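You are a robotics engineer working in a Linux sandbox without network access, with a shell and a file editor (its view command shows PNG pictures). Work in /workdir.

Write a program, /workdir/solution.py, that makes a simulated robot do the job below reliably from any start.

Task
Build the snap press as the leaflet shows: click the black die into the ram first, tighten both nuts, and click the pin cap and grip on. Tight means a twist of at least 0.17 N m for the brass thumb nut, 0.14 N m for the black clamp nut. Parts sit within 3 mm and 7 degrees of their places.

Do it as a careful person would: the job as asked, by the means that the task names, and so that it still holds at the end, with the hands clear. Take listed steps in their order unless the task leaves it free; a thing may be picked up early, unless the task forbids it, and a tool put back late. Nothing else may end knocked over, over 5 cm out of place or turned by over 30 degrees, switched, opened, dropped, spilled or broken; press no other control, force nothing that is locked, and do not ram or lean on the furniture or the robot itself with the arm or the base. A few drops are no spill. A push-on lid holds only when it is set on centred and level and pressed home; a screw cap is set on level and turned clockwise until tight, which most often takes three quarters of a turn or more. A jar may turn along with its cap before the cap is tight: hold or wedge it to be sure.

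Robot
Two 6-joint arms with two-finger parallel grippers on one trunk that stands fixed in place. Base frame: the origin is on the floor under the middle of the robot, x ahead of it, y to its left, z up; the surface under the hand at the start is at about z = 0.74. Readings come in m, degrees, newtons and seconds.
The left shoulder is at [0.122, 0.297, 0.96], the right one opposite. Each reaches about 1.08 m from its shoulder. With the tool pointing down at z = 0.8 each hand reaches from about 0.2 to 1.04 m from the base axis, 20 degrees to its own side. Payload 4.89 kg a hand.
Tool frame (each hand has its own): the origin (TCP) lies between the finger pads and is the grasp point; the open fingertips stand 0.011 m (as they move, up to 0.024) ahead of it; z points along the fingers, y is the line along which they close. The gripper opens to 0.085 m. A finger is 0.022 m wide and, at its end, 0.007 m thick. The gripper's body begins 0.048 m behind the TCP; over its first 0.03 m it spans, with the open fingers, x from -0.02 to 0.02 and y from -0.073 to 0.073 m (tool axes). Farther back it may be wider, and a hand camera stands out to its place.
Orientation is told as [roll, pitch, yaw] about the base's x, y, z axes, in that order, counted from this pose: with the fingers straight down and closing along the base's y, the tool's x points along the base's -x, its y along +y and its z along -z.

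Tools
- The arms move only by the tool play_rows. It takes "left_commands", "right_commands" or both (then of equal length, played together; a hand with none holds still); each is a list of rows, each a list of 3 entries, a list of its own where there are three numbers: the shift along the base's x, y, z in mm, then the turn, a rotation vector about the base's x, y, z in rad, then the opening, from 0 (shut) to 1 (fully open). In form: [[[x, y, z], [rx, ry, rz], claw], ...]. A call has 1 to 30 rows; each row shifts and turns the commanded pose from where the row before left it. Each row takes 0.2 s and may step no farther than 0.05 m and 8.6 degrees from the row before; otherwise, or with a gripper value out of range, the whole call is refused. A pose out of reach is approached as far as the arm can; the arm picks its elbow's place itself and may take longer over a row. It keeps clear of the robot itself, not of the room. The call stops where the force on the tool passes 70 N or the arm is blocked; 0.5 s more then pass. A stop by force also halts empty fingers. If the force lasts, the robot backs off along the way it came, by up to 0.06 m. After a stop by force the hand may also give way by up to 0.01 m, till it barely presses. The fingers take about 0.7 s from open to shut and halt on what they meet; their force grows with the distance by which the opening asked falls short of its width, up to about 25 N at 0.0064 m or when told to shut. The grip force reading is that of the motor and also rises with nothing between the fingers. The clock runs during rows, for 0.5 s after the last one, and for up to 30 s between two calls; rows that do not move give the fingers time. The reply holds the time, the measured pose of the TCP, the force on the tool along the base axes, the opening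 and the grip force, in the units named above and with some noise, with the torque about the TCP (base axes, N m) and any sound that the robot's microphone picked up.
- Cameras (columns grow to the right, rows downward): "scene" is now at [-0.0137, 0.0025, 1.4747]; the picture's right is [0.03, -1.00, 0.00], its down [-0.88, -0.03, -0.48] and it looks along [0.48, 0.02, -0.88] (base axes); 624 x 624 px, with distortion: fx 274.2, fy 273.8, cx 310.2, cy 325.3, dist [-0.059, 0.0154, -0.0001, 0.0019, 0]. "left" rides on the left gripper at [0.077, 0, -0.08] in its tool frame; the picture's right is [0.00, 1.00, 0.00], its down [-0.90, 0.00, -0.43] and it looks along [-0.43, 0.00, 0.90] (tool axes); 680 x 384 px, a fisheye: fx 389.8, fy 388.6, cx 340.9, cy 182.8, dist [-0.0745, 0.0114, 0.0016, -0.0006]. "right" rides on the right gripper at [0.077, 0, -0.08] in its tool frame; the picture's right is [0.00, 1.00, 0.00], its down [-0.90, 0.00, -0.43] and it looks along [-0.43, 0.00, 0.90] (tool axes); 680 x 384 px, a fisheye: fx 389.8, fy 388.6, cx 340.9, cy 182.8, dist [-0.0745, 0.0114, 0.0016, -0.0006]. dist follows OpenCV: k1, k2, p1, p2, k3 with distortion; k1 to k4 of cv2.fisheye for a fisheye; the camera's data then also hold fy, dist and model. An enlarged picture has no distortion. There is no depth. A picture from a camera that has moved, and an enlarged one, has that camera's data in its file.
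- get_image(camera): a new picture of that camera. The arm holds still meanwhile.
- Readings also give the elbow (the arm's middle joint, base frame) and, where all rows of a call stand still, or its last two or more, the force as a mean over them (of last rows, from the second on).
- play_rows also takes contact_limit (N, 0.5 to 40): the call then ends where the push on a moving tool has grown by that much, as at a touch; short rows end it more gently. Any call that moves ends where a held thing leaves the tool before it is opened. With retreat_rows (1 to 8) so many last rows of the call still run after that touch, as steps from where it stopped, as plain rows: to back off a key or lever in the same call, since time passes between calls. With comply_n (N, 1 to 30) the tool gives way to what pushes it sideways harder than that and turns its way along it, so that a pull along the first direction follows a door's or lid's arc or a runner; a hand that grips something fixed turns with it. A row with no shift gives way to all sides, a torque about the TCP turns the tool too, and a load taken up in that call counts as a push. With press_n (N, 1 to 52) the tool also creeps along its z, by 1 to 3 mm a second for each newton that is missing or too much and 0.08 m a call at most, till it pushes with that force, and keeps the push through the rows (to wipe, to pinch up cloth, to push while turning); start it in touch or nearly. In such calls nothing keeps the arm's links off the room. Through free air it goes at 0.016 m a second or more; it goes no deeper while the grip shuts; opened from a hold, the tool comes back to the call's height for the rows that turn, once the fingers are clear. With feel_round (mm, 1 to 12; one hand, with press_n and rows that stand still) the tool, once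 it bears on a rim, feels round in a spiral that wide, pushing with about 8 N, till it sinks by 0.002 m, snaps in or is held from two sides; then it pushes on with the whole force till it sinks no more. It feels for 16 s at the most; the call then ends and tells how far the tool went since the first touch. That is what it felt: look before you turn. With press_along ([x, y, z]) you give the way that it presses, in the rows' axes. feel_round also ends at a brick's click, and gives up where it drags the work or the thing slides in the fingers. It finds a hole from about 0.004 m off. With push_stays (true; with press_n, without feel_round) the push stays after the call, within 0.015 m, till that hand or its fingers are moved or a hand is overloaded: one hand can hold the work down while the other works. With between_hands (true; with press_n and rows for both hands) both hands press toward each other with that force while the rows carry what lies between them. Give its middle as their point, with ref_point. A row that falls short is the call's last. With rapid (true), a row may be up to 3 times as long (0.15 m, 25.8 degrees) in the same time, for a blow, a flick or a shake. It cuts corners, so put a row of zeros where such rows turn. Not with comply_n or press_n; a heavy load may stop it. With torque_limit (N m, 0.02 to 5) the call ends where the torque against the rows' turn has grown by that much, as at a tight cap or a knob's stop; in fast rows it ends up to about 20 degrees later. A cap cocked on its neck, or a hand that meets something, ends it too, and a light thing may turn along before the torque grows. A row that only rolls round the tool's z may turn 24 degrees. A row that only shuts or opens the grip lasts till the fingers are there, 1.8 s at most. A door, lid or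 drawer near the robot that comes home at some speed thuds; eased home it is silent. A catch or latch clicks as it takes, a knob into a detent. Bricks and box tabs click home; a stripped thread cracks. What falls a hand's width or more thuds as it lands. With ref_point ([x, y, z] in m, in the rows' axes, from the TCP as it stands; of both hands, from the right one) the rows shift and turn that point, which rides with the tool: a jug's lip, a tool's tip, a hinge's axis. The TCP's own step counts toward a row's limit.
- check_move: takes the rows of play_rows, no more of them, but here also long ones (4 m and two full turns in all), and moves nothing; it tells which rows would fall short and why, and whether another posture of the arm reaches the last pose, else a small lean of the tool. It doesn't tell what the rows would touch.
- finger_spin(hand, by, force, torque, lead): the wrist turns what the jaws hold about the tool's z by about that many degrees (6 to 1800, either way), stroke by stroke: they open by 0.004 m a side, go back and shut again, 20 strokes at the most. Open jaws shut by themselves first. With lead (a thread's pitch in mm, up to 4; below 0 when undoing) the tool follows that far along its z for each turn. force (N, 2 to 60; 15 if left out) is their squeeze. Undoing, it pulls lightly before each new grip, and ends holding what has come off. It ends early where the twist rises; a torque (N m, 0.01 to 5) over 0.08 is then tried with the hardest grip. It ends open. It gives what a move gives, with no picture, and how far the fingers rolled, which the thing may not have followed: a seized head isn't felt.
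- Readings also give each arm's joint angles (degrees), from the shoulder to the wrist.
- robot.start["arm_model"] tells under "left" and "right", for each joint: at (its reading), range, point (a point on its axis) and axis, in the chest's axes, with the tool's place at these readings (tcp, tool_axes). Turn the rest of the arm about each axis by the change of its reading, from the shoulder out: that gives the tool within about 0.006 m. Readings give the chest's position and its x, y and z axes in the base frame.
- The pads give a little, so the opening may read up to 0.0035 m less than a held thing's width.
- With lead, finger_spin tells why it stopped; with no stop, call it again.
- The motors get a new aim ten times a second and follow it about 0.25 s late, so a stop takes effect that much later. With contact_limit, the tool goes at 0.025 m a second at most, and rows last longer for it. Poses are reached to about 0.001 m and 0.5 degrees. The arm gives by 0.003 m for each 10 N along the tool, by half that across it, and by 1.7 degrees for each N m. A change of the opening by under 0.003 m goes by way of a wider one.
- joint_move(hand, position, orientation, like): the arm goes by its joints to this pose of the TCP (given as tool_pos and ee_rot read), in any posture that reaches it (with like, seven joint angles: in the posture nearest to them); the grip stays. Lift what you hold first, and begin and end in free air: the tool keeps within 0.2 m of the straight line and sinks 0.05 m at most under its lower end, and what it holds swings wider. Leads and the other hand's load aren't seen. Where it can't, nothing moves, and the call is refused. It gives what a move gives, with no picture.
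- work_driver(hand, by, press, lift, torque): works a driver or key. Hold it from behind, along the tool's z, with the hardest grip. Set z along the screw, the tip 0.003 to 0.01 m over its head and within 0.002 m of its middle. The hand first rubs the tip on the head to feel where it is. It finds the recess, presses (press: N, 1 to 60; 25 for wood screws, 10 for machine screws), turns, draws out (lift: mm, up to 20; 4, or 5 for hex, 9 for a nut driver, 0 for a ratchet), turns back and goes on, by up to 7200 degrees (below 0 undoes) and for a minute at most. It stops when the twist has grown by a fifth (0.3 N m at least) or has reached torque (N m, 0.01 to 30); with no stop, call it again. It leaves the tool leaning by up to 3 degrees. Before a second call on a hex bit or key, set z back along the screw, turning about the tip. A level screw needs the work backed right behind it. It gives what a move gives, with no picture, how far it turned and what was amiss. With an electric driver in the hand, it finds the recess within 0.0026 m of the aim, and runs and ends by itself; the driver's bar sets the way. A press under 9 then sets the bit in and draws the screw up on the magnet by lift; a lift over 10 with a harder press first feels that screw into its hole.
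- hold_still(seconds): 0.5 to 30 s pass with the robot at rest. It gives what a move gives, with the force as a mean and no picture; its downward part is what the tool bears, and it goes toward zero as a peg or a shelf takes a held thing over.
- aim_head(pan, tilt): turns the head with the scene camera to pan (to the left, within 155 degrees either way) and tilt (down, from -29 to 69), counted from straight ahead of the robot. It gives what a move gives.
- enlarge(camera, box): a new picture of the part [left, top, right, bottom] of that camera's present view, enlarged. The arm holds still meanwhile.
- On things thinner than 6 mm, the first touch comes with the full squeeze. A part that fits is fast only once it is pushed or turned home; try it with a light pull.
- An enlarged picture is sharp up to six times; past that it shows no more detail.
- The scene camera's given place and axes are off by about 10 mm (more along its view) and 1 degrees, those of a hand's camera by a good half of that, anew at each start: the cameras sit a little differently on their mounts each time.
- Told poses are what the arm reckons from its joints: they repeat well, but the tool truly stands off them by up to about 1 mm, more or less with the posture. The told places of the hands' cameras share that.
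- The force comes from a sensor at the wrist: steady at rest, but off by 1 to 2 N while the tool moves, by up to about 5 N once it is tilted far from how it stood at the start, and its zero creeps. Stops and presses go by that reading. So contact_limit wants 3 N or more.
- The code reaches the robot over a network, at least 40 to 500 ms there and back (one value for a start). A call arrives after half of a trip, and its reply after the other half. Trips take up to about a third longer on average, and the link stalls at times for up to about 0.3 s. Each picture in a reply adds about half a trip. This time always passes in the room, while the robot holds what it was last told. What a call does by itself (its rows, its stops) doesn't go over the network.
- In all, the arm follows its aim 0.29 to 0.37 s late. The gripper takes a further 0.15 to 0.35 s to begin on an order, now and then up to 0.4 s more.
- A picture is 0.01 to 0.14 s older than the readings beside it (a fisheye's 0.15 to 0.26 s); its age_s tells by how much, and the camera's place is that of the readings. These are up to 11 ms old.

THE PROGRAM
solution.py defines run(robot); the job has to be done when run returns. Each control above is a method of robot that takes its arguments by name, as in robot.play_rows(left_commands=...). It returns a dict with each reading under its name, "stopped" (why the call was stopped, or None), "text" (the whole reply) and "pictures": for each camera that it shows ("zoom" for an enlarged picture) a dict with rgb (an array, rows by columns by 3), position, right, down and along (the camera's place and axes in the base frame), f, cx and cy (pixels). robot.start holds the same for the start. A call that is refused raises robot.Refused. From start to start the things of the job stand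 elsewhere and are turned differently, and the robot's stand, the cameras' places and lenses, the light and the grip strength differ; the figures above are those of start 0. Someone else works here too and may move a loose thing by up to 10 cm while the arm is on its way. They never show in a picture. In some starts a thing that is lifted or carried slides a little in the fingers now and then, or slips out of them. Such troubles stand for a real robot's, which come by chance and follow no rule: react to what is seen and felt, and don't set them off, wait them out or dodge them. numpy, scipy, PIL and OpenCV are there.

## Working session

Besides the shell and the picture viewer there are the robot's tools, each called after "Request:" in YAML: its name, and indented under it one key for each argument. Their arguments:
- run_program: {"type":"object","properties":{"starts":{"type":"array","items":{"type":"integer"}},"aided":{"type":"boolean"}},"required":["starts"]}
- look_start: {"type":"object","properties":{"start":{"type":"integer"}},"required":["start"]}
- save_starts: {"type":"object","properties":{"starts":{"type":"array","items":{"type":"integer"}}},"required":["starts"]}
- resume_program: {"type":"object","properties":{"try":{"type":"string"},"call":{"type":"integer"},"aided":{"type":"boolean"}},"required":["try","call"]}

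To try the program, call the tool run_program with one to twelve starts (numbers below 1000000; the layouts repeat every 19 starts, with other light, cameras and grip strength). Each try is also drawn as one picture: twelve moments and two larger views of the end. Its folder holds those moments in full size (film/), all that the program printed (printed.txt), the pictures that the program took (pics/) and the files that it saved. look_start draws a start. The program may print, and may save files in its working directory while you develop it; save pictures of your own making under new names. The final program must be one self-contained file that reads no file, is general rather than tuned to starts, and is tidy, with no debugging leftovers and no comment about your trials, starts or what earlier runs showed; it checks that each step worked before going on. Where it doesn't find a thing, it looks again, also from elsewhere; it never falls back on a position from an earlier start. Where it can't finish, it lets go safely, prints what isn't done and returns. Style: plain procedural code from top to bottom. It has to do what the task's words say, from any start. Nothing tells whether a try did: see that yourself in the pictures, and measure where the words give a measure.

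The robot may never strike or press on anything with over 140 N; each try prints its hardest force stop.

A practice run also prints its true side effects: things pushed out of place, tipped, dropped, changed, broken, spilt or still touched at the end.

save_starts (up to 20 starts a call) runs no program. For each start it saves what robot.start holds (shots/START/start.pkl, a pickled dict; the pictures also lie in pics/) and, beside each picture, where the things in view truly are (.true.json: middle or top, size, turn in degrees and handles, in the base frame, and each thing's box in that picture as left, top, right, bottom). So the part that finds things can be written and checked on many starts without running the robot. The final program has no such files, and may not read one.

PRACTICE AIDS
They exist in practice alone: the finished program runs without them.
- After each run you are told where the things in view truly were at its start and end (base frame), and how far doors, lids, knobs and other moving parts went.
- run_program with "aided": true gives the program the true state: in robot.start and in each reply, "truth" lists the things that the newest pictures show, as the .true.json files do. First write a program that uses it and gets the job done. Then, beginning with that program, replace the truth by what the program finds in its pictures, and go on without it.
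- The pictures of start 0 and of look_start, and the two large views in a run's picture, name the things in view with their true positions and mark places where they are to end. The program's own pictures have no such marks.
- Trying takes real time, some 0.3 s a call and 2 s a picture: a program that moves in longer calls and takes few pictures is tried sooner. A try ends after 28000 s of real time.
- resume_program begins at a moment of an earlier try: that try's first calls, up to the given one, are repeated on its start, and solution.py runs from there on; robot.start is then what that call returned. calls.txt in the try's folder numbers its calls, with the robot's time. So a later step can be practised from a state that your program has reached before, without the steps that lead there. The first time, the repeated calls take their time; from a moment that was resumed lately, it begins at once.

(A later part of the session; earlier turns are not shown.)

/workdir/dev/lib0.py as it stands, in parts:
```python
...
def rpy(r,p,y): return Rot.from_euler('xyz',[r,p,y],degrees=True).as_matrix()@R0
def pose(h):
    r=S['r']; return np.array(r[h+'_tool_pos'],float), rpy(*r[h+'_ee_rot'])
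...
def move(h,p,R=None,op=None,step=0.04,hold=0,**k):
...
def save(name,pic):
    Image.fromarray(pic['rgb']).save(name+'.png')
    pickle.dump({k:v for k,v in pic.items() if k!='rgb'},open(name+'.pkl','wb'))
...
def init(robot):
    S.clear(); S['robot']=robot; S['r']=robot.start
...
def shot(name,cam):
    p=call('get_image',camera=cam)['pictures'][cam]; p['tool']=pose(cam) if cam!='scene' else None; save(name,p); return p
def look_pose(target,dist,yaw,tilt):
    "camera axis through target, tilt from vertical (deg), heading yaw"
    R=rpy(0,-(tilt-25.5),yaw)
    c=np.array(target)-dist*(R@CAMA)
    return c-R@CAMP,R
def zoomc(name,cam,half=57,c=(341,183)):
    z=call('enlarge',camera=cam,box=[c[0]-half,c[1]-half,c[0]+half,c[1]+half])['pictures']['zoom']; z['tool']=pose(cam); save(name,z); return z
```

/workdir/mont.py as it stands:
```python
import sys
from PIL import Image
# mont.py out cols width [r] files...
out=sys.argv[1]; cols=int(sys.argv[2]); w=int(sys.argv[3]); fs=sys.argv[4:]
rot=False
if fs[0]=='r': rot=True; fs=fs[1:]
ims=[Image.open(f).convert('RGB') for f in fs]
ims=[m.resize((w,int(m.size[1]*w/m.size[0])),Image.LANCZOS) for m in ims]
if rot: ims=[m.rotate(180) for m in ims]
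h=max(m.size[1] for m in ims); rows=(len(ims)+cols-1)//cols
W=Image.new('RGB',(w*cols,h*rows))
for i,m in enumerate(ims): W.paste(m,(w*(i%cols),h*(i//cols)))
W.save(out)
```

View /workdir/pics/a.png

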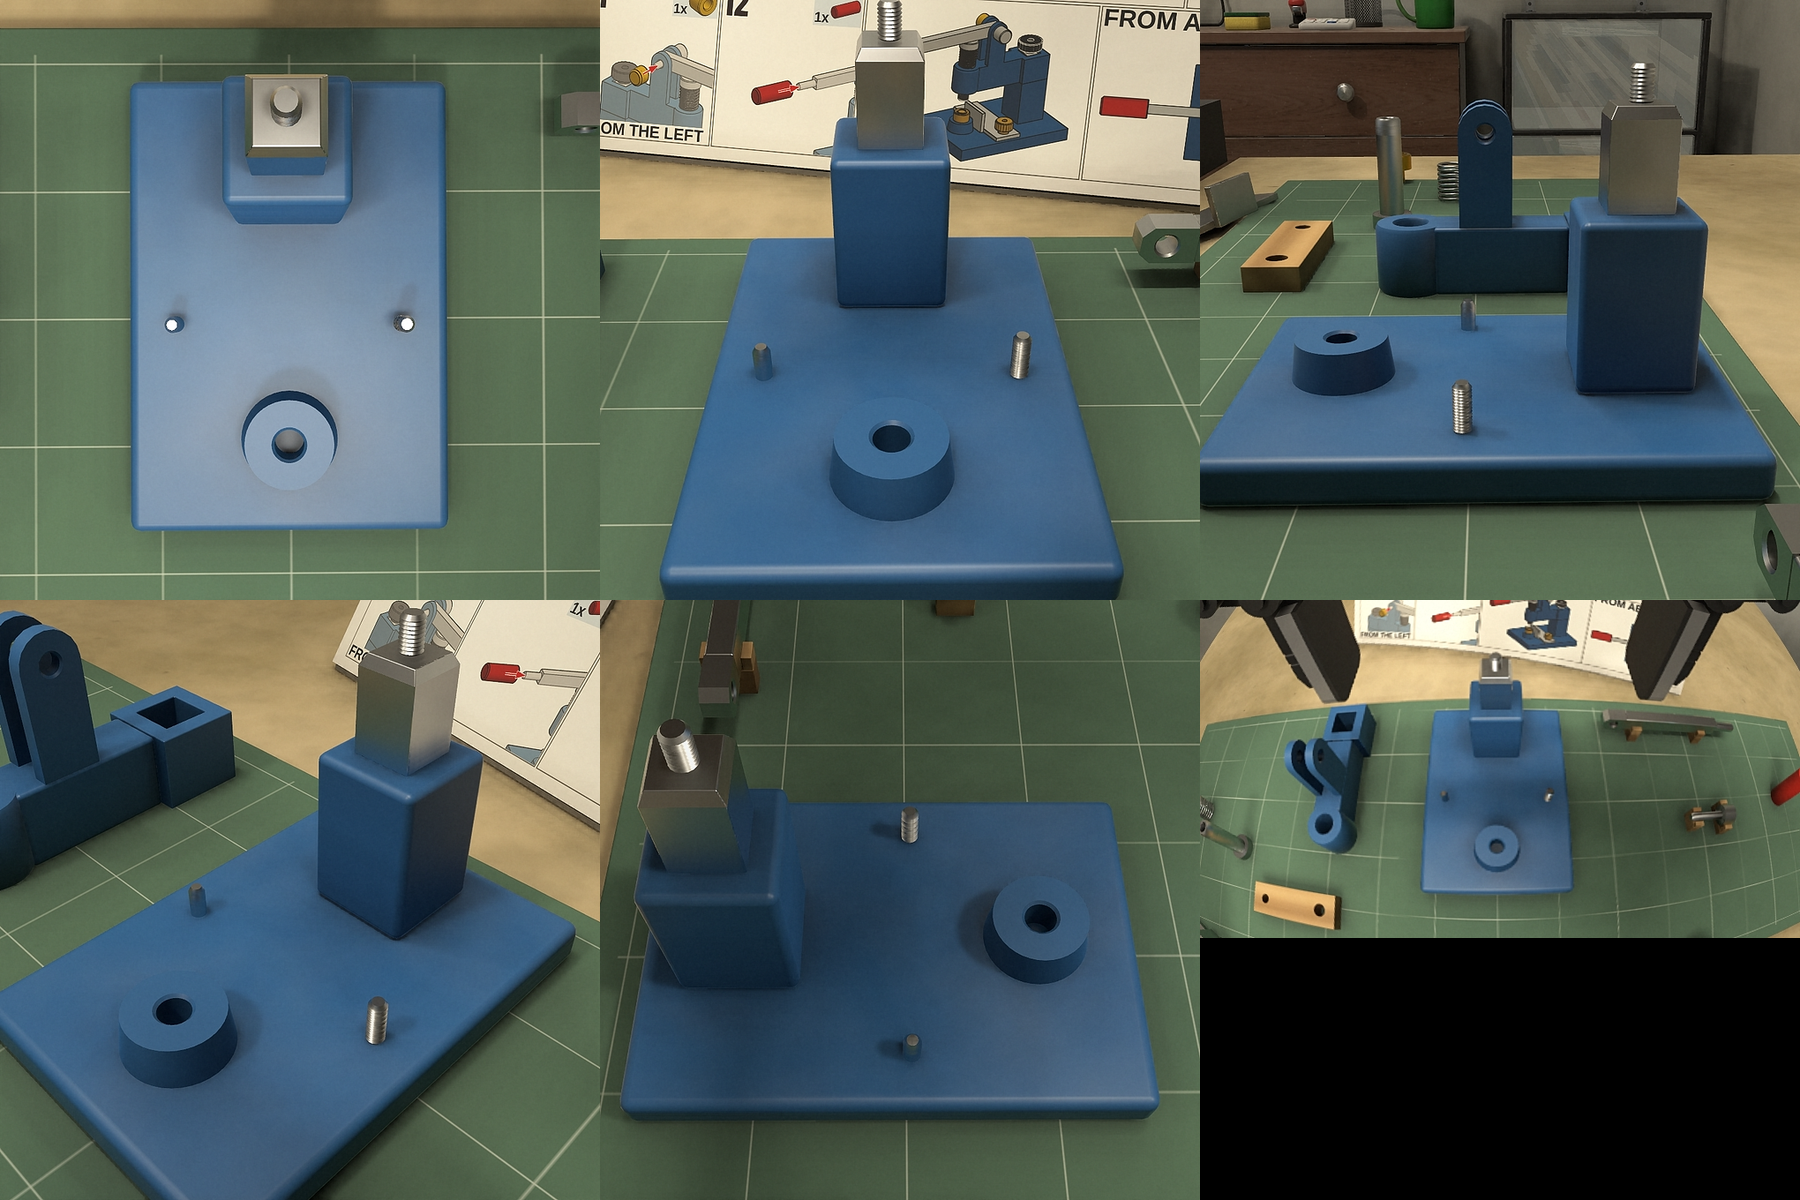

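View /workdir/pics/b.png

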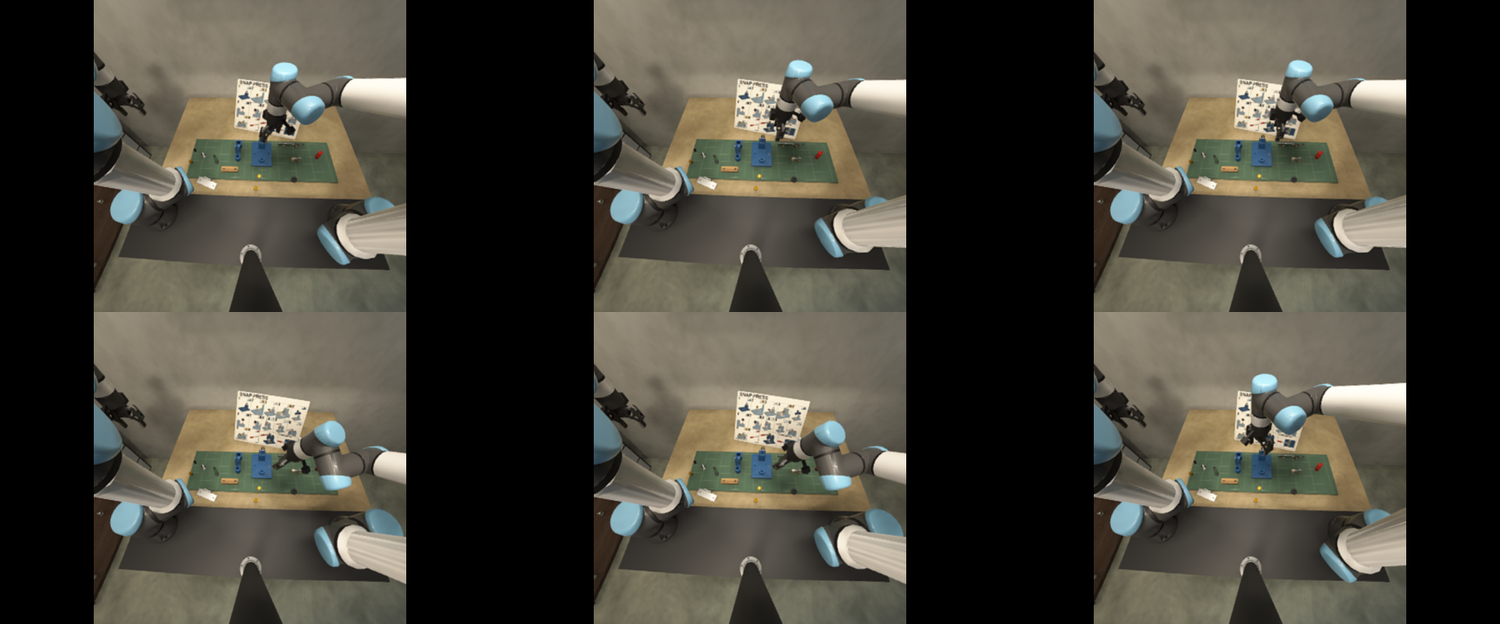

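```bash
cd /workdir; cat dev/lib0.py - > solution.py <<'EOF'
def run(robot):
    init(robot)
    t0=time.time(); print(time.strftime('%X'))
    T={t['name']:t for t in robot.start['truth']}
    F=np.array(T['press frame']['centre'])
    move('left',[0.5,0.5,1.05],rpy(0,0,0)); move('right',[0.5,-0.55,1.05],rpy(0,0,0))
    first=abs(F[0]-0.437)<0.002
    for h,sg in (('left',1),('right',-1)):
        k=0
        for yaw,tilt,d in [(0,5,0.30),(0,45,0.28),(80,25,0.28),(-80,25,0.28),(40,10,0.25)]:
            p,R=look_pose(F+[-0.03,sg*0.05,-0.04],d,yaw,tilt)
            move(h,p,R,hold=2); shot(f'cal_{h}{k}',h); k+=1
        items=[(n,np.array(t['centre']),max(t['size'])) for n,t in T.items() if n not in('snap press leaflet','press frame','snap press kit board') and (t['centre'][1]>F[1])==(sg>0) and (first or t['tilt']>20 and n not in ('press lever','pivot pin') or n in('edge guide',))]
        if sg>0 and first: items.append(('block',F+[-0.125,0.175,-0.05],0.1))
        for n,c,size in items:
            for j,(yaw,tilt) in enumerate([(0,5),(-sg*20,60),(-sg*80,65)]):
                d=0.2 if size<0.1 else 0.26
                p,R=look_pose(c,d,yaw,tilt)
                move(h,[p[0],p[1],max(p[2],0.95)],R) if j==0 else None
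                move(h,p,R,hold=2)
                zoomc(n.replace(' ','_')+str(j),h,int(max(57,390*(size*0.55+0.012)/d)))
            p,R=pose(h); move(h,[p[0],p[1],0.97])
        move(h,[0.5,sg*0.55,1.05],rpy(0,0,0))
    print(time.strftime('%X'),time.time()-t0)
EOF
```

```text
(no output)
```

Request:
run_program:
  starts: [0,4,10]
  aided: true

```text
start 0: the program ran to its end; ended at 198 s after 128 calls; force stops 0; side effects: none; picture: runs/005_start0/film.png
truly, at the start (base frame, m): brass die middle [0.364, 0.365, 0.761], turned -71.0 degrees; edge guide middle [0.243, 0.252, 0.76], turned 70.0 degrees; press head middle [0.45, 0.092, 0.796], turned -89.0 degrees; return spring middle [0.412, 0.3, 0.763], turned -34.0 degrees; ram middle [0.375, 0.215, 0.785], turned -57.0 degrees; press lever middle [0.507, -0.232, 0.771], turned 0.0 degrees; pivot pin middle [0.407, -0.253, 0.767], turned -102.0 degrees; brass thumb nut middle [0.222, -0.019, 0.749], turned -101.0 degrees; black clamp nut middle [0.274, -0.227, 0.757], turned 47.0 degrees; black die middle [0.447, 0.361, 0.761], turned -169.0 degrees; lever grip middle [0.428, -0.386, 0.779], turned 121.0 degrees; pin cap middle [0.288, -0.036, 0.757], turned 54.0 degrees; snap press leaflet middle [0.707, -0.088, 0.873], turned -102.0 degrees; press frame middle [0.437, -0.05, 0.809], turned -90.0 degrees; snap press kit board middle [0.407, -0.05, 0.755], turned -90.0 degrees
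truly, at the end (base frame, m): brass die middle [0.364, 0.365, 0.761], turned -71.0 degrees; edge guide middle [0.243, 0.252, 0.76], turned 70.0 degrees; press head middle [0.45, 0.092, 0.796], turned -89.0 degrees; return spring middle [0.412, 0.3, 0.763], turned -34.0 degrees; ram middle [0.375, 0.215, 0.785], turned -57.0 degrees; press lever middle [0.507, -0.232, 0.771], turned 0.0 degrees; pivot pin middle [0.407, -0.253, 0.767], turned -102.0 degrees; brass thumb nut middle [0.222, -0.019, 0.749], turned -101.0 degrees; black clamp nut middle [0.274, -0.227, 0.757], turned 47.0 degrees; black die middle [0.447, 0.361, 0.761], turned -169.0 degrees; lever grip middle [0.428, -0.386, 0.779], turned 121.0 degrees; pin cap middle [0.288, -0.036, 0.757], turned 54.0 degrees
12:40:39
12:45:01 261.4308125972748

start 4: the program ran to its end; ended at 88 s after 48 calls; force stops 0; side effects: none; picture: runs/005_start4/film.png
truly, at the start (base frame, m): brass die middle [0.538, 0.204, 0.761], turned -179.0 degrees; edge guide middle [0.725, 0.266, 0.759], turned 113.0 degrees; press head middle [0.496, 0.405, 0.793], turned 73.0 degrees; return spring middle [0.719, 0.087, 0.751], turned -89.0 degrees; ram middle [0.65, 0.068, 0.785], turned 24.0 degrees; press lever middle [0.657, -0.232, 0.771], turned 0.0 degrees; pivot pin middle [0.557, -0.253, 0.767], turned -103.0 degrees; brass thumb nut middle [0.601, 0.079, 0.757], turned -10.0 degrees; black clamp nut middle [0.499, -0.421, 0.757], turned -89.0 degrees; black die middle [0.398, -0.054, 0.747], turned -90.0 degrees; lever grip middle [0.512, -0.151, 0.779], turned 60.0 degrees; pin cap middle [0.463, -0.033, 0.757], turned 110.0 degrees; press frame middle [0.587, -0.05, 0.809],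 turned -90.0 degrees; snap press leaflet middle [0.841, -0.071, 0.873], turned -91.0 degrees; snap press kit board middle [0.557, -0.05, 0.755], turned -90.0 degrees
truly, at the end (base frame, m): brass die middle [0.538, 0.204, 0.761], turned -179.0 degrees; edge guide middle [0.725, 0.266, 0.759], turned 113.0 degrees; press head middle [0.496, 0.405, 0.793], turned 73.0 degrees; return spring middle [0.719, 0.087, 0.751], turned -89.0 degrees; ram middle [0.614, 0.101, 0.76], turned 50.0 degrees; press lever middle [0.657, -0.232, 0.771], turned 0.0 degrees; pivot pin middle [0.557, -0.253, 0.767], turned -103.0 degrees; brass thumb nut middle [0.601, 0.079, 0.757], turned -10.0 degrees; black clamp nut middle [0.499, -0.421, 0.757], turned -88.0 degrees; black die middle [0.398, -0.054, 0.747], turned -90.0 degrees; lever grip middle [0.512, -0.151, 0.779], turned 60.0 degrees; pin cap middle [0.463, -0.033, 0.757], turned 110.0 degrees
12:40:40
12:42:33 113.29623699188232

start 10: the program ran to its end; ended at 101 s after 48 calls; force stops 0; side effects: none; picture: runs/005_start10/film.png
truly, at the start (base frame, m): brass die middle [0.393, -0.081, 0.761], turned 148.0 degrees; edge guide middle [0.448, 0.4, 0.76], turned 22.0 degrees; press head middle [0.387, 0.223, 0.796], turned -105.0 degrees; return spring middle [0.69, 0.24, 0.754], turned -132.0 degrees; ram middle [0.594, 0.427, 0.751], turned 178.0 degrees; press lever middle [0.607, -0.232, 0.771], turned 0.0 degrees; pivot pin middle [0.507, -0.253, 0.767], turned -103.0 degrees; brass thumb nut middle [0.331, -0.185, 0.749], turned -38.0 degrees; black clamp nut middle [0.665, -0.523, 0.749], turned 138.0 degrees; black die middle [0.311, 0.325, 0.748], turned 125.0 degrees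; lever grip middle [0.445, -0.46, 0.779], turned -158.0 degrees; pin cap middle [0.536, -0.201, 0.757], turned -164.0 degrees; press frame middle [0.537, -0.05, 0.809], turned -90.0 degrees; snap press kit board middle [0.507, -0.05, 0.755], turned -90.0 degrees; snap press leaflet middle [0.82, -0.019, 0.873], turned -91.0 degrees
truly, at the end (base frame, m): brass die middle [0.393, -0.081, 0.761], turned 148.0 degrees; edge guide middle [0.448, 0.4, 0.76], turned 22.0 degrees; press head middle [0.387, 0.223, 0.796], turned -105.0 degrees; return spring middle [0.69, 0.24, 0.754], turned -132.0 degrees; ram middle [0.594, 0.427, 0.751], turned 178.0 degrees; press lever middle [0.607, -0.232, 0.771], turned 0.0 degrees; pivot pin middle [0.507, -0.253, 0.767], turned -103.0 degrees; brass thumb nut middle [0.331, -0.185, 0.749], turned -38.0 degrees; black clamp nut middle [0.665, -0.523, 0.749], turned 138.0 degrees; black die middle [0.311, 0.325, 0.748], turned 125.0 degrees; lever grip middle [0.445, -0.46, 0.779], turned -158.0 degrees; pin cap middle [0.536, -0.201, 0.757], turned -164.0 degrees
12:40:38
12:42:37 119.4883725643158
```

```bash
cd /workdir; ls runs
```

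```text
002_start0
003_start0
004_start0
005_start0
005_start10
005_start4
```

```bash
cd /workdir; d=runs/005_start0; python3 mont.py pics/a.png 6 320 r $d/{brass_die,black_die,ram,return_spring,brass_thumb_nut,black_clamp_nut,pin_cap,lever_grip}{0,1,2}.png;  python3 mont.py pics/b.png 5 390 r $d/{edge_guide,press_head,press_lever,pivot_pin,block}0.png $d/{edge_guide,press_head,press_lever,pivot_pin,block}1.png $d/{edge_guide,press_head,press_lever,pivot_pin,block}2.png
```

```text
(no output)
```

View /workdir/pics/a.png

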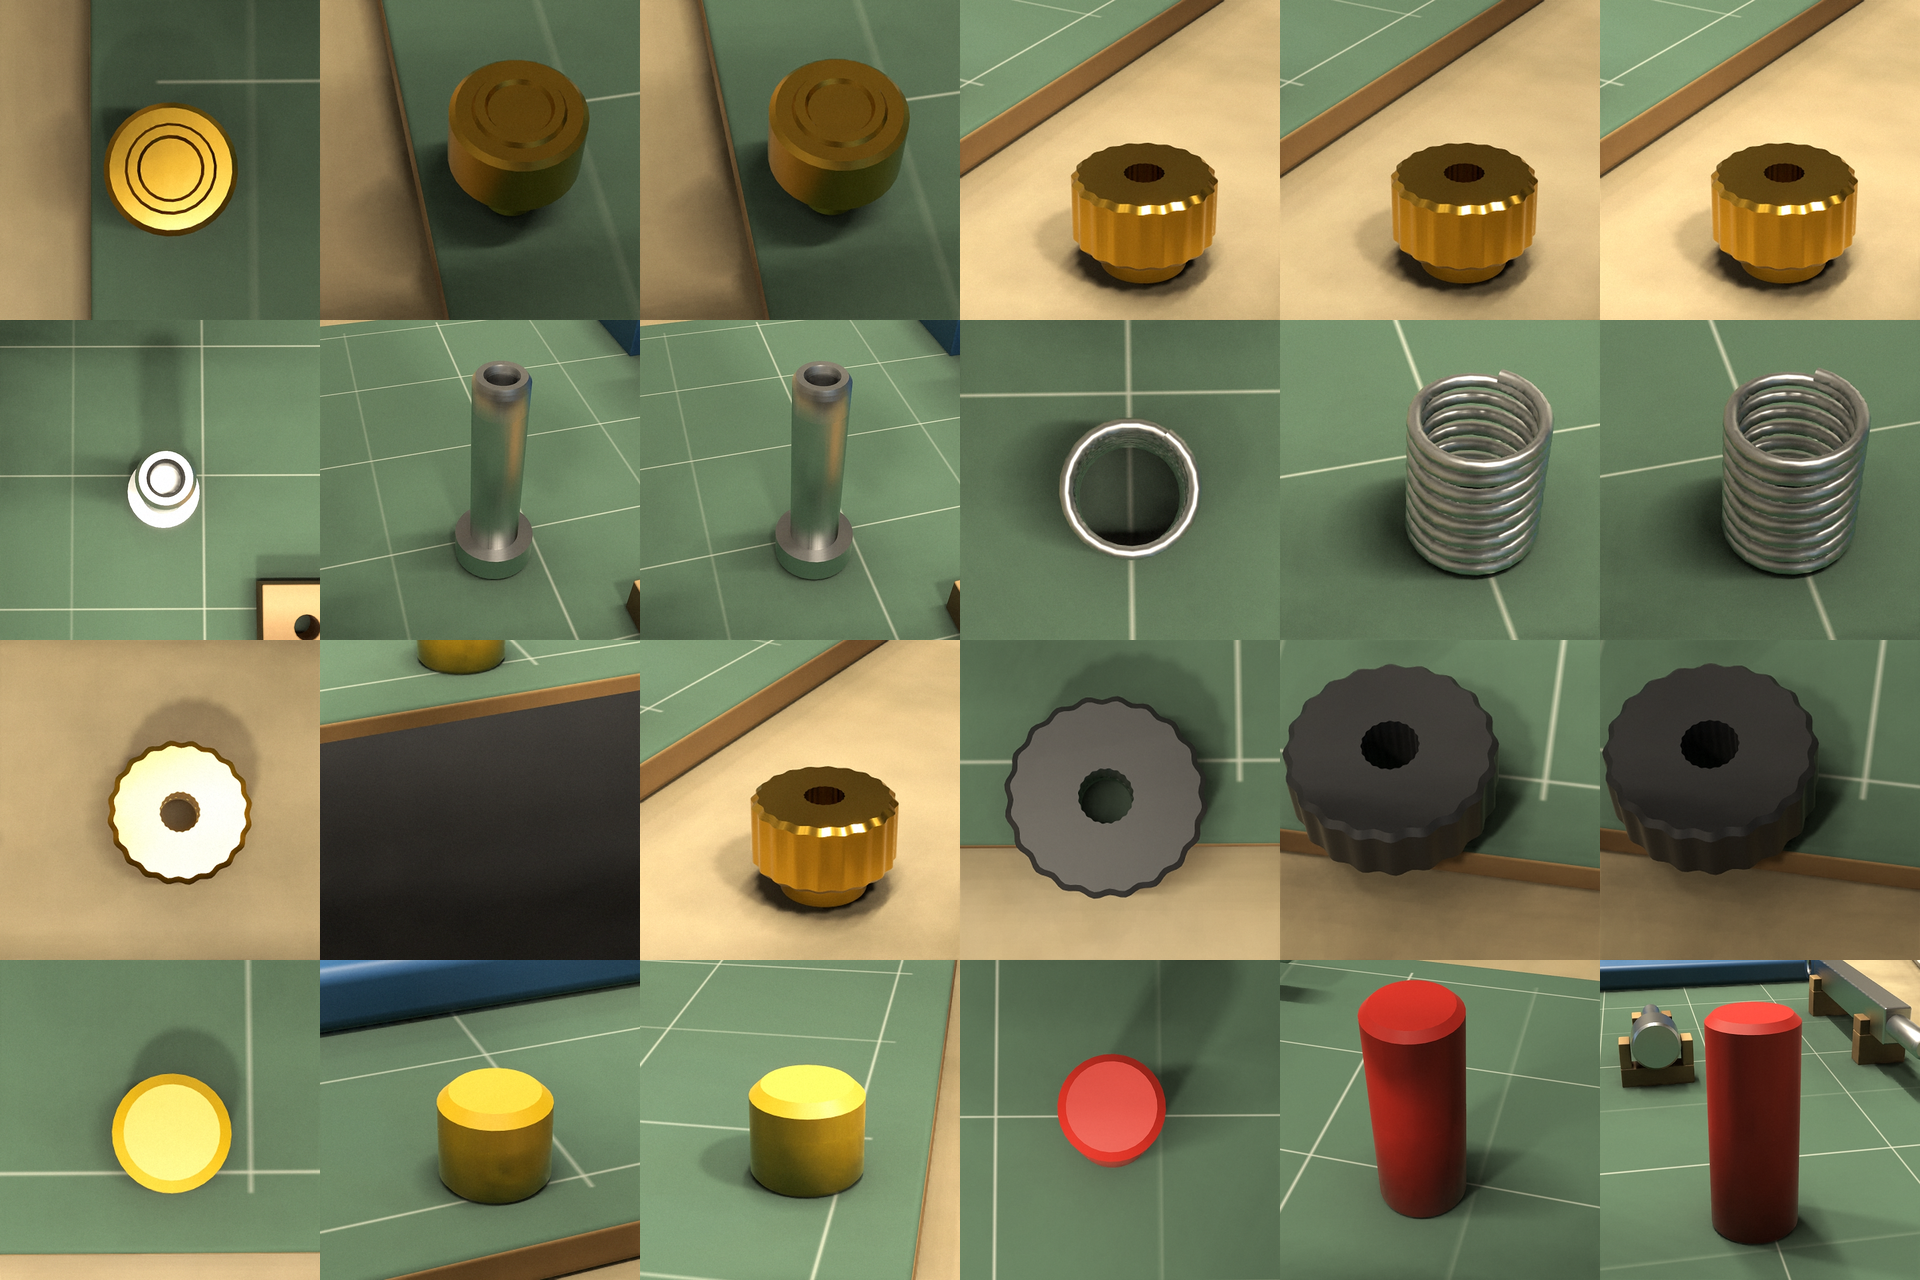

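View /workdir/pics/b.png

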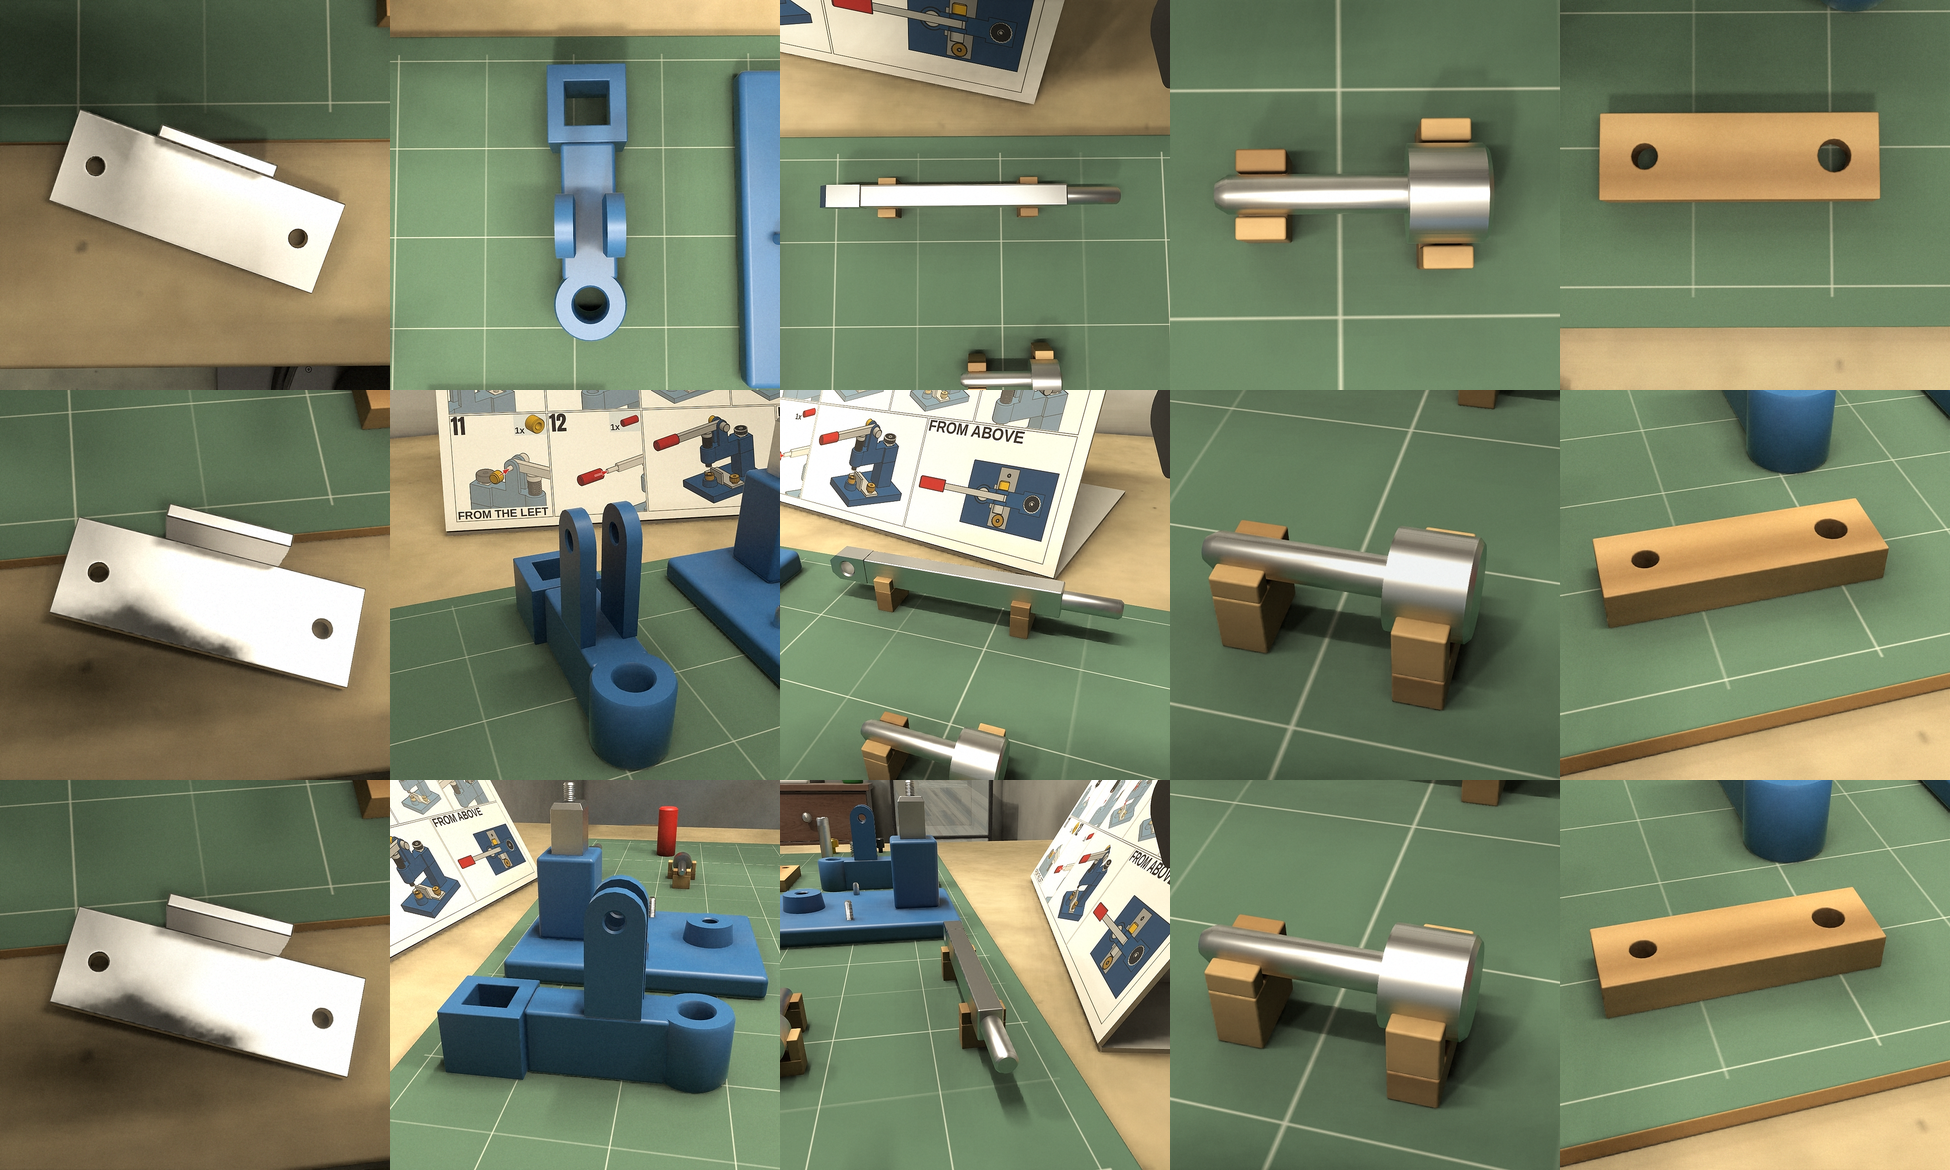

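```bash
cd /workdir; cat > dev/v0.py <<'EOF'
import numpy as np, pickle, cv2
from PIL import Image
from scipy.spatial.transform import Rotation as Rot
from scipy.optimize import least_squares
from scipy.ndimage import map_coordinates, gaussian_filter
def load(n):
    p=pickle.load(open(n+'.pkl','rb')); p['rgb']=np.array(Image.open(n+'.png').convert('RGB'))
    p['C']=np.array(p['position'],float); A=np.array([p['right'],p['down'],p['along']],float).T
    u,_,v=np.linalg.svd(A); p['A']=u@v
    return p
def corrected(p,x):
    q=dict(p); q['C']=p['C']+p['A']@x[:3]; q['A']=p['A']@Rot.from_rotvec(x[3:6]).as_matrix(); return q
def proj(p,P):
    Q=(np.asarray(P)-p['C'])@p['A']; x=Q[...,0]/Q[...,2]; y=Q[...,1]/Q[...,2]
    if p.get('model')=='fisheye':
        r=np.hypot(x,y)+1e-12; t=np.arctan(r); k=p['dist']; s=t*(1+k[0]*t**2+k[1]*t**4+k[2]*t**6+k[3]*t**8)/r; x=x*s; y=y*s
    elif p.get('model')=='radial':
        k1,k2,p1,p2,k3=p['dist']; r2=x*x+y*y; s=1+k1*r2+k2*r2**2+k3*r2**3
        x,y=x*s+2*p1*x*y+p2*(r2+2*x*x), y*s+p1*(r2+2*y*y)+2*p2*x*y
    uv=np.stack([p['f']*x+p['cx'],p.get('fy',p['f'])*y+p['cy']],-1)
    return np.where(Q[...,2:]>0.01,uv,-1e4)
def sample(img,uv):
    return cv2.remap(img,uv[...,0].astype(np.float32),uv[...,1].astype(np.float32),cv2.INTER_LINEAR,borderMode=cv2.BORDER_REPLICATE)
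def ortho(p,o,ex,ey,xr,yr,res):
    X,Y=np.meshgrid(np.arange(*xr,res),np.arange(*yr,res))
    P=np.array(o)+X[...,None]*ex+Y[...,None]*ey
    uv=proj(p,P); im=sample(p['rgb'],uv); h,w=p['rgb'].shape[:2]
    im[(uv[...,0]<0)|(uv[...,1]<0)|(uv[...,0]>w-1)|(uv[...,1]>h-1)]=0
    return im
EOF
cat > dev/t1.py <<'EOF'
import sys; sys.path.insert(0,'dev')
from v0 import *
ims=[]
for n in ['runs/005_start0/cal_left0','runs/005_start0/cal_right0']:
    p=load(n); print({k:v for k,v in p.items() if k not in('rgb','A','C')})
    im=ortho(p,[0.407,-0.05,0.749],np.array([0,-1,0]),np.array([-1,0,0]),(-0.45,0.45),(-0.16,0.16),0.0006)
    for x in np.arange(-0.4,0.41,0.05): cv2.drawMarker(im,(int((x+.45)/.0006),int(.16/.0006)),(255,0,0),cv2.MARKER_CROSS,8)
    for y in np.arange(-0.15,0.151,0.05): cv2.drawMarker(im,(int((.45)/.0006),int((y+.16)/.0006)),(255,0,0),cv2.MARKER_CROSS,8)
    ims.append(im)
Image.fromarray(np.vstack(ims)).save('pics/a.png')
EOF
python3 dev/t1.py
```

```text
{'position': array([ 0.3807, -0.0015,  1.0681]), 'right': array([-0.0029,  1.    , -0.0011]), 'down': array([0.9964, 0.0029, 0.0849]), 'along': array([ 8.490e-02, -8.000e-04, -9.964e-01]), 'f': 389.8, 'cx': 340.9, 'cy': 182.8, 'fy': 388.6, 'dist': array([-0.0745,  0.0114,  0.0016, -0.0006]), 'model': 'fisheye', 'age_s': 0.238, 'tool': (array([ 0.4248, -0.001 ,  0.9655]), array([[-9.36058110e-01, -1.74532837e-03, -3.51841113e-01],
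       [-1.63373126e-03,  9.99998477e-01, -6.14079209e-04],
       [ 3.51841648e-01,  0.00000000e+00, -9.36059536e-01]]))}
{'position': array([ 0.3824, -0.1002,  1.0674]), 'right': array([-0.0063,  1.    , -0.0039]), 'down': array([0.9965, 0.0065, 0.0837]), 'along': array([ 0.0838, -0.0033, -0.9965]), 'f': 389.8, 'cx': 340.9, 'cy': 182.8, 'fy': 388.6, 'dist': array([-0.0745,  0.0114,  0.0016, -0.0006]), 'model': 'fisheye', 'age_s': 0.172, 'tool': (array([ 0.4257, -0.0994,  0.9657]), array([[-0.93605383, -0.00471878, -0.35182518],
       [-0.00326746,  0.99998353, -0.00471878],
       [ 0.35184165, -0.00326746, -0.93605383]]))}
```

View /workdir/pics/a.png

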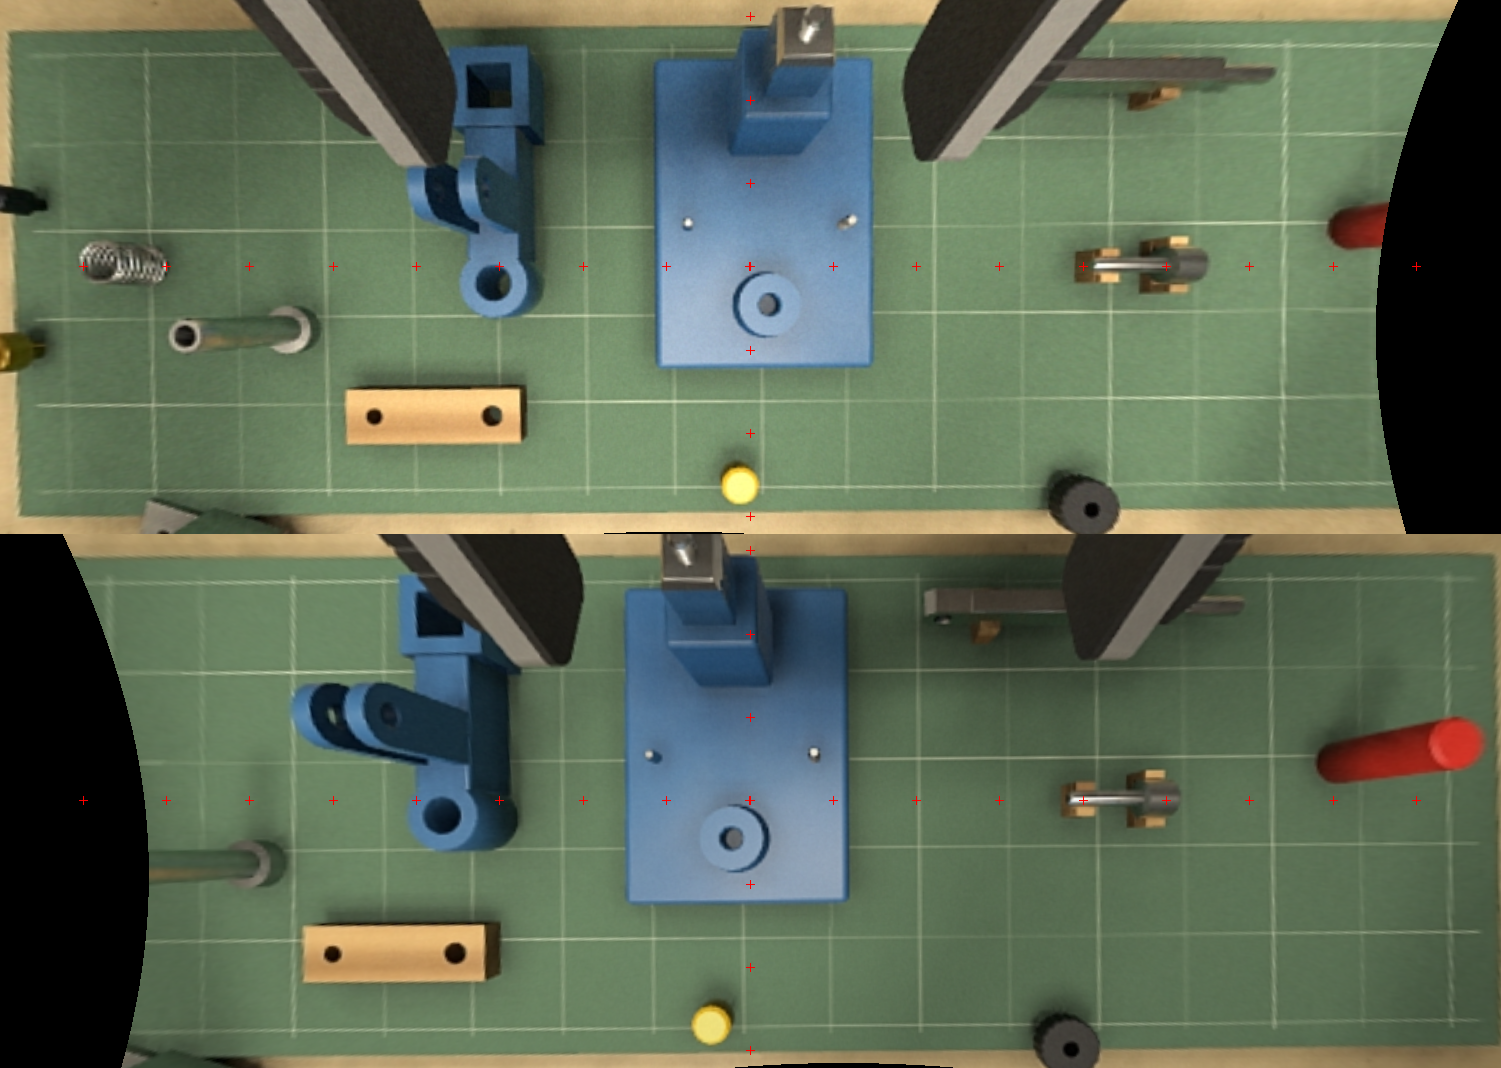

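```bash
cd /workdir; cat > dev/t2.py <<'EOF'
import sys; sys.path.insert(0,'dev')
from v0 import *
np.set_printoptions(precision=2,suppress=True,linewidth=200)
def ridge_img(p,s):
    im=p['rgb'].astype(np.float32); g=im.mean(2)
    return cv2.GaussianBlur(g,(0,0),s), cv2.GaussianBlur(im,(0,0),1.0)
def gridpts(xs,ys):
    P=[];T=[];I=[]
    for i,x in enumerate(xs):
        for y in np.arange(-0.41,0.41,0.006):
            if min(abs(np.array(ys)-y))>0.005: P.append([x,y,0]);T.append([0,1,0]);I.append(i)
    for i,y in enumerate(ys):
        for x in np.arange(-0.125,0.125,0.006):
            if min(abs(np.array(xs)-x))>0.005: P.append([x,y,0]);T.append([1,0,0]);I.append(len(xs)+i)
    return np.array(P),np.array(T,float),np.array(I)
def find(p,P,T,rng):
    g,c=p['g']; uv=proj(p,P); t=proj(p,P+T*1e-3)-uv; sc=np.linalg.norm(t,axis=1); h,w=g.shape
    ok=(uv[:,0]>8)&(uv[:,0]<w-8)&(uv[:,1]>8)&(uv[:,1]<h-8)&(sc>0.5)
    idx=np.where(ok)[0]; uv=uv[ok]; t=t[ok]/sc[ok,None]; n=np.stack([-t[:,1],t[:,0]],1)
    s=np.arange(-rng-3,rng+3.01,0.5)
    pts=uv[:,None]+s[None,:,None]*n[:,None]
    v=sum(sample(g,pts+k*t[:,None]) for k in(-2,-1,0,1,2))/5
    col=sample(c,pts); green=(col[...,1]>col[...,0]*1.1)&(col[...,1]>col[...,2]*1.05)
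    r=(v[:,6:-6]-np.maximum(v[:,:-12],v[:,12:]))*(green[:,:-12]&green[:,12:])
    j=r.argmax(1); a=np.arange(len(j)); good=(r[a,j]>3)&(j>0)&(j<r.shape[1]-1)
    q=v[:,6:-6]-(v[:,:-12]+v[:,12:])/2; j=np.clip(j,1,r.shape[1]-2)
    jj=np.clip(j+np.argmax(np.stack([q[a,j-1],q[a,j],q[a,j+1]]),0)-1,1,r.shape[1]-2)
    d=0.5*(q[a,jj-1]-q[a,jj+1])/np.minimum(q[a,jj-1]-2*q[a,jj]+q[a,jj+1],-1e-3)
    off=s[6+jj]+0.5*np.clip(d,-1,1)
    return idx[good],(uv+off[:,None]*n)[good],n[good]
def solve(pics,B0,free=True,xs=None,ys=None):
    for p in pics: p['g']=ridge_img(p,0.7)
    nl=len(xs)+len(ys)
    x=np.zeros(10+nl)
    P,T,I=gridpts(xs,ys); N=np.abs(np.cross(T,[0,0,1]))
    def world(x,idx=slice(None)):
        Q=P[idx]+(N[idx]*x[10:][I[idx]][:,None] if free else 0)
        R=Rot.from_rotvec([0,0,x[9]]).as_matrix()
        return Q@R.T+B0+x[6:9]
    for it,rng in enumerate((18,14,8,4,2,2)):
        M=[find(corrected(p,x),world(x),T,rng) for p in pics]
        def res(x):
            r=[((proj(corrected(p,x),world(x,i))-uv)*n).sum(1) for p,(i,uv,n) in zip(pics,M)]
            return np.concatenate(r+[x[10:]*(1e4 if it<3 else 10),[x[10:10+len(xs)].sum()*1e4,x[10+len(xs):].sum()*1e4]])
        o=least_squares(res,x,loss='soft_l1' if it<2 else 'cauchy',f_scale=max(0.3,rng/8),x_scale=0.001); x=o.x
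    print('cam mm',x[:3]*1e3,'deg',np.degrees(x[3:6]),'board',(B0+x[6:9])*1e3,np.degrees(x[9]),'med',np.median(abs(o.fun)),len(o.fun))
    if free: print((np.array(xs)+x[10:10+len(xs)])*1e3,(np.array(ys)+x[10+len(xs):])*1e3)
    out=[]
    for p,(i,uv,n) in zip(pics,M):
        q=corrected(p,x); W=world(x,i)
        o=least_squares(lambda y:((proj(corrected(q,y),W)-uv)*n).sum(1),np.zeros(6),loss='cauchy',f_scale=0.3,x_scale=0.001)
        print('   ',len(i),q['A']@o.x[:3]*1e3,np.degrees(q['A']@o.x[3:]),'%.3f'%np.median(abs(o.fun)))
    return x
if __name__=='__main__':
    xs=np.linspace(-0.13,0.13,6); ys=np.linspace(-0.41,0.41,17)
    R=[load(f'runs/004_start0/f{k}') for k in range(11)]+[load(f'runs/005_start0/cal_right{k}') for k in range(5)]
    x=solve(R,np.array([0.407,-0.05,0.749]),True,xs,ys)
    L=[load(f'runs/005_start0/cal_left{k}') for k in range(5)]
    x=solve(L,np.array([0.407,-0.05,0.749]),True,xs,ys)
EOF
time python3 dev/t2.py
```

```text
cam mm [-0.95 -0.08 20.35] deg [-0.27 -0.39  0.29] board [407.33 -53.94 748.83] 0.03911192131333985 med 0.18056153808086245 6981
[-125.19  -75.17  -25.09   24.91   74.98  125.57] [-398.02 -347.26 -296.9  -246.97 -197.75 -147.32  -97.11  -46.71    2.37   52.69  102.98  153.53  202.32  252.87  303.34  353.97  353.97]
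    852 [0.04 0.23 0.09] [-0.02  0.    0.02] 0.149
    625 [ 0.01 -0.07 -0.07] [ 0.   -0.04 -0.03] 0.128
    459 [-0.38  0.01 -0.23] [ 0.   -0.1  -0.01] 0.157
    374 [-0.79  0.05  0.02] [-0.   -0.08  0.02] 0.080
    322 [ 0.11  0.7  -0.21] [-0.12  0.05  0.01] 0.113
    299 [-0.03  0.43 -0.14] [ 0.01 -0.03  0.06] 0.130
    179 [ 0.28 -0.19 -0.38] [ 0.15 -0.01  0.06] 0.097
    315 [-0.46 -0.16 -0.33] [ 0.02 -0.1  -0.05] 0.069
    432 [-0.33 -0.51  0.04] [ 0.05 -0.03  0.02] 0.099
    385 [-0.22  0.19 -0.03] [ 0.01 -0.02  0.02] 0.152
    302 [ 1.1  -1.32 -0.36] [ 0.22  0.11 -0.06] 0.156
    761 [-0.03  0.22  0.01] [-0.02  0.01 -0.03] 0.131
    560 [-0.2  -0.2  -0.22] [ 0.01 -0.04 -0.01] 0.153
    313 [-0.21  0.39  0.21] [-0.03 -0.05 -0.02] 0.169
    360 [-0.42 -0.27 -0.26] [ 0.01 -0.09  0.05] 0.106
    418 [-0.21  0.5  -0.12] [-0.09 -0.06  0.01] 0.080
cam mm [ 2.22  5.42 11.12] deg [0.68 0.01 0.44] board [406.67 -52.02 749.53] -0.01903822116347924 med 0.14104885591006328 2362
[-126.1   -75.76  -25.36   25.13   75.57  126.52] [-404.73 -353.94 -302.27 -251.68 -201.98 -151.15 -100.29  -49.7     0.14   50.67  101.11  151.86  201.16  251.93  302.69  353.42  402.76]
    756 [ 0.58 -0.2  -0.03] [0.03 0.09 0.  ] 0.178
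    575 [-0.18 -0.12 -0.1 ] [ 0.02 -0.05 -0.02] 0.149
    287 [-0.3  -0.21 -0.01] [ 0.05 -0.06  0.03] 0.116
    337 [-0.01  0.25  0.1 ] [0.   0.   0.01] 0.144
    382 [-0.29  0.07 -0.11] [-0.02 -0.05  0.01] 0.069
real	0m7.102s
user	0m12.848s
sys	0m0.188s
```

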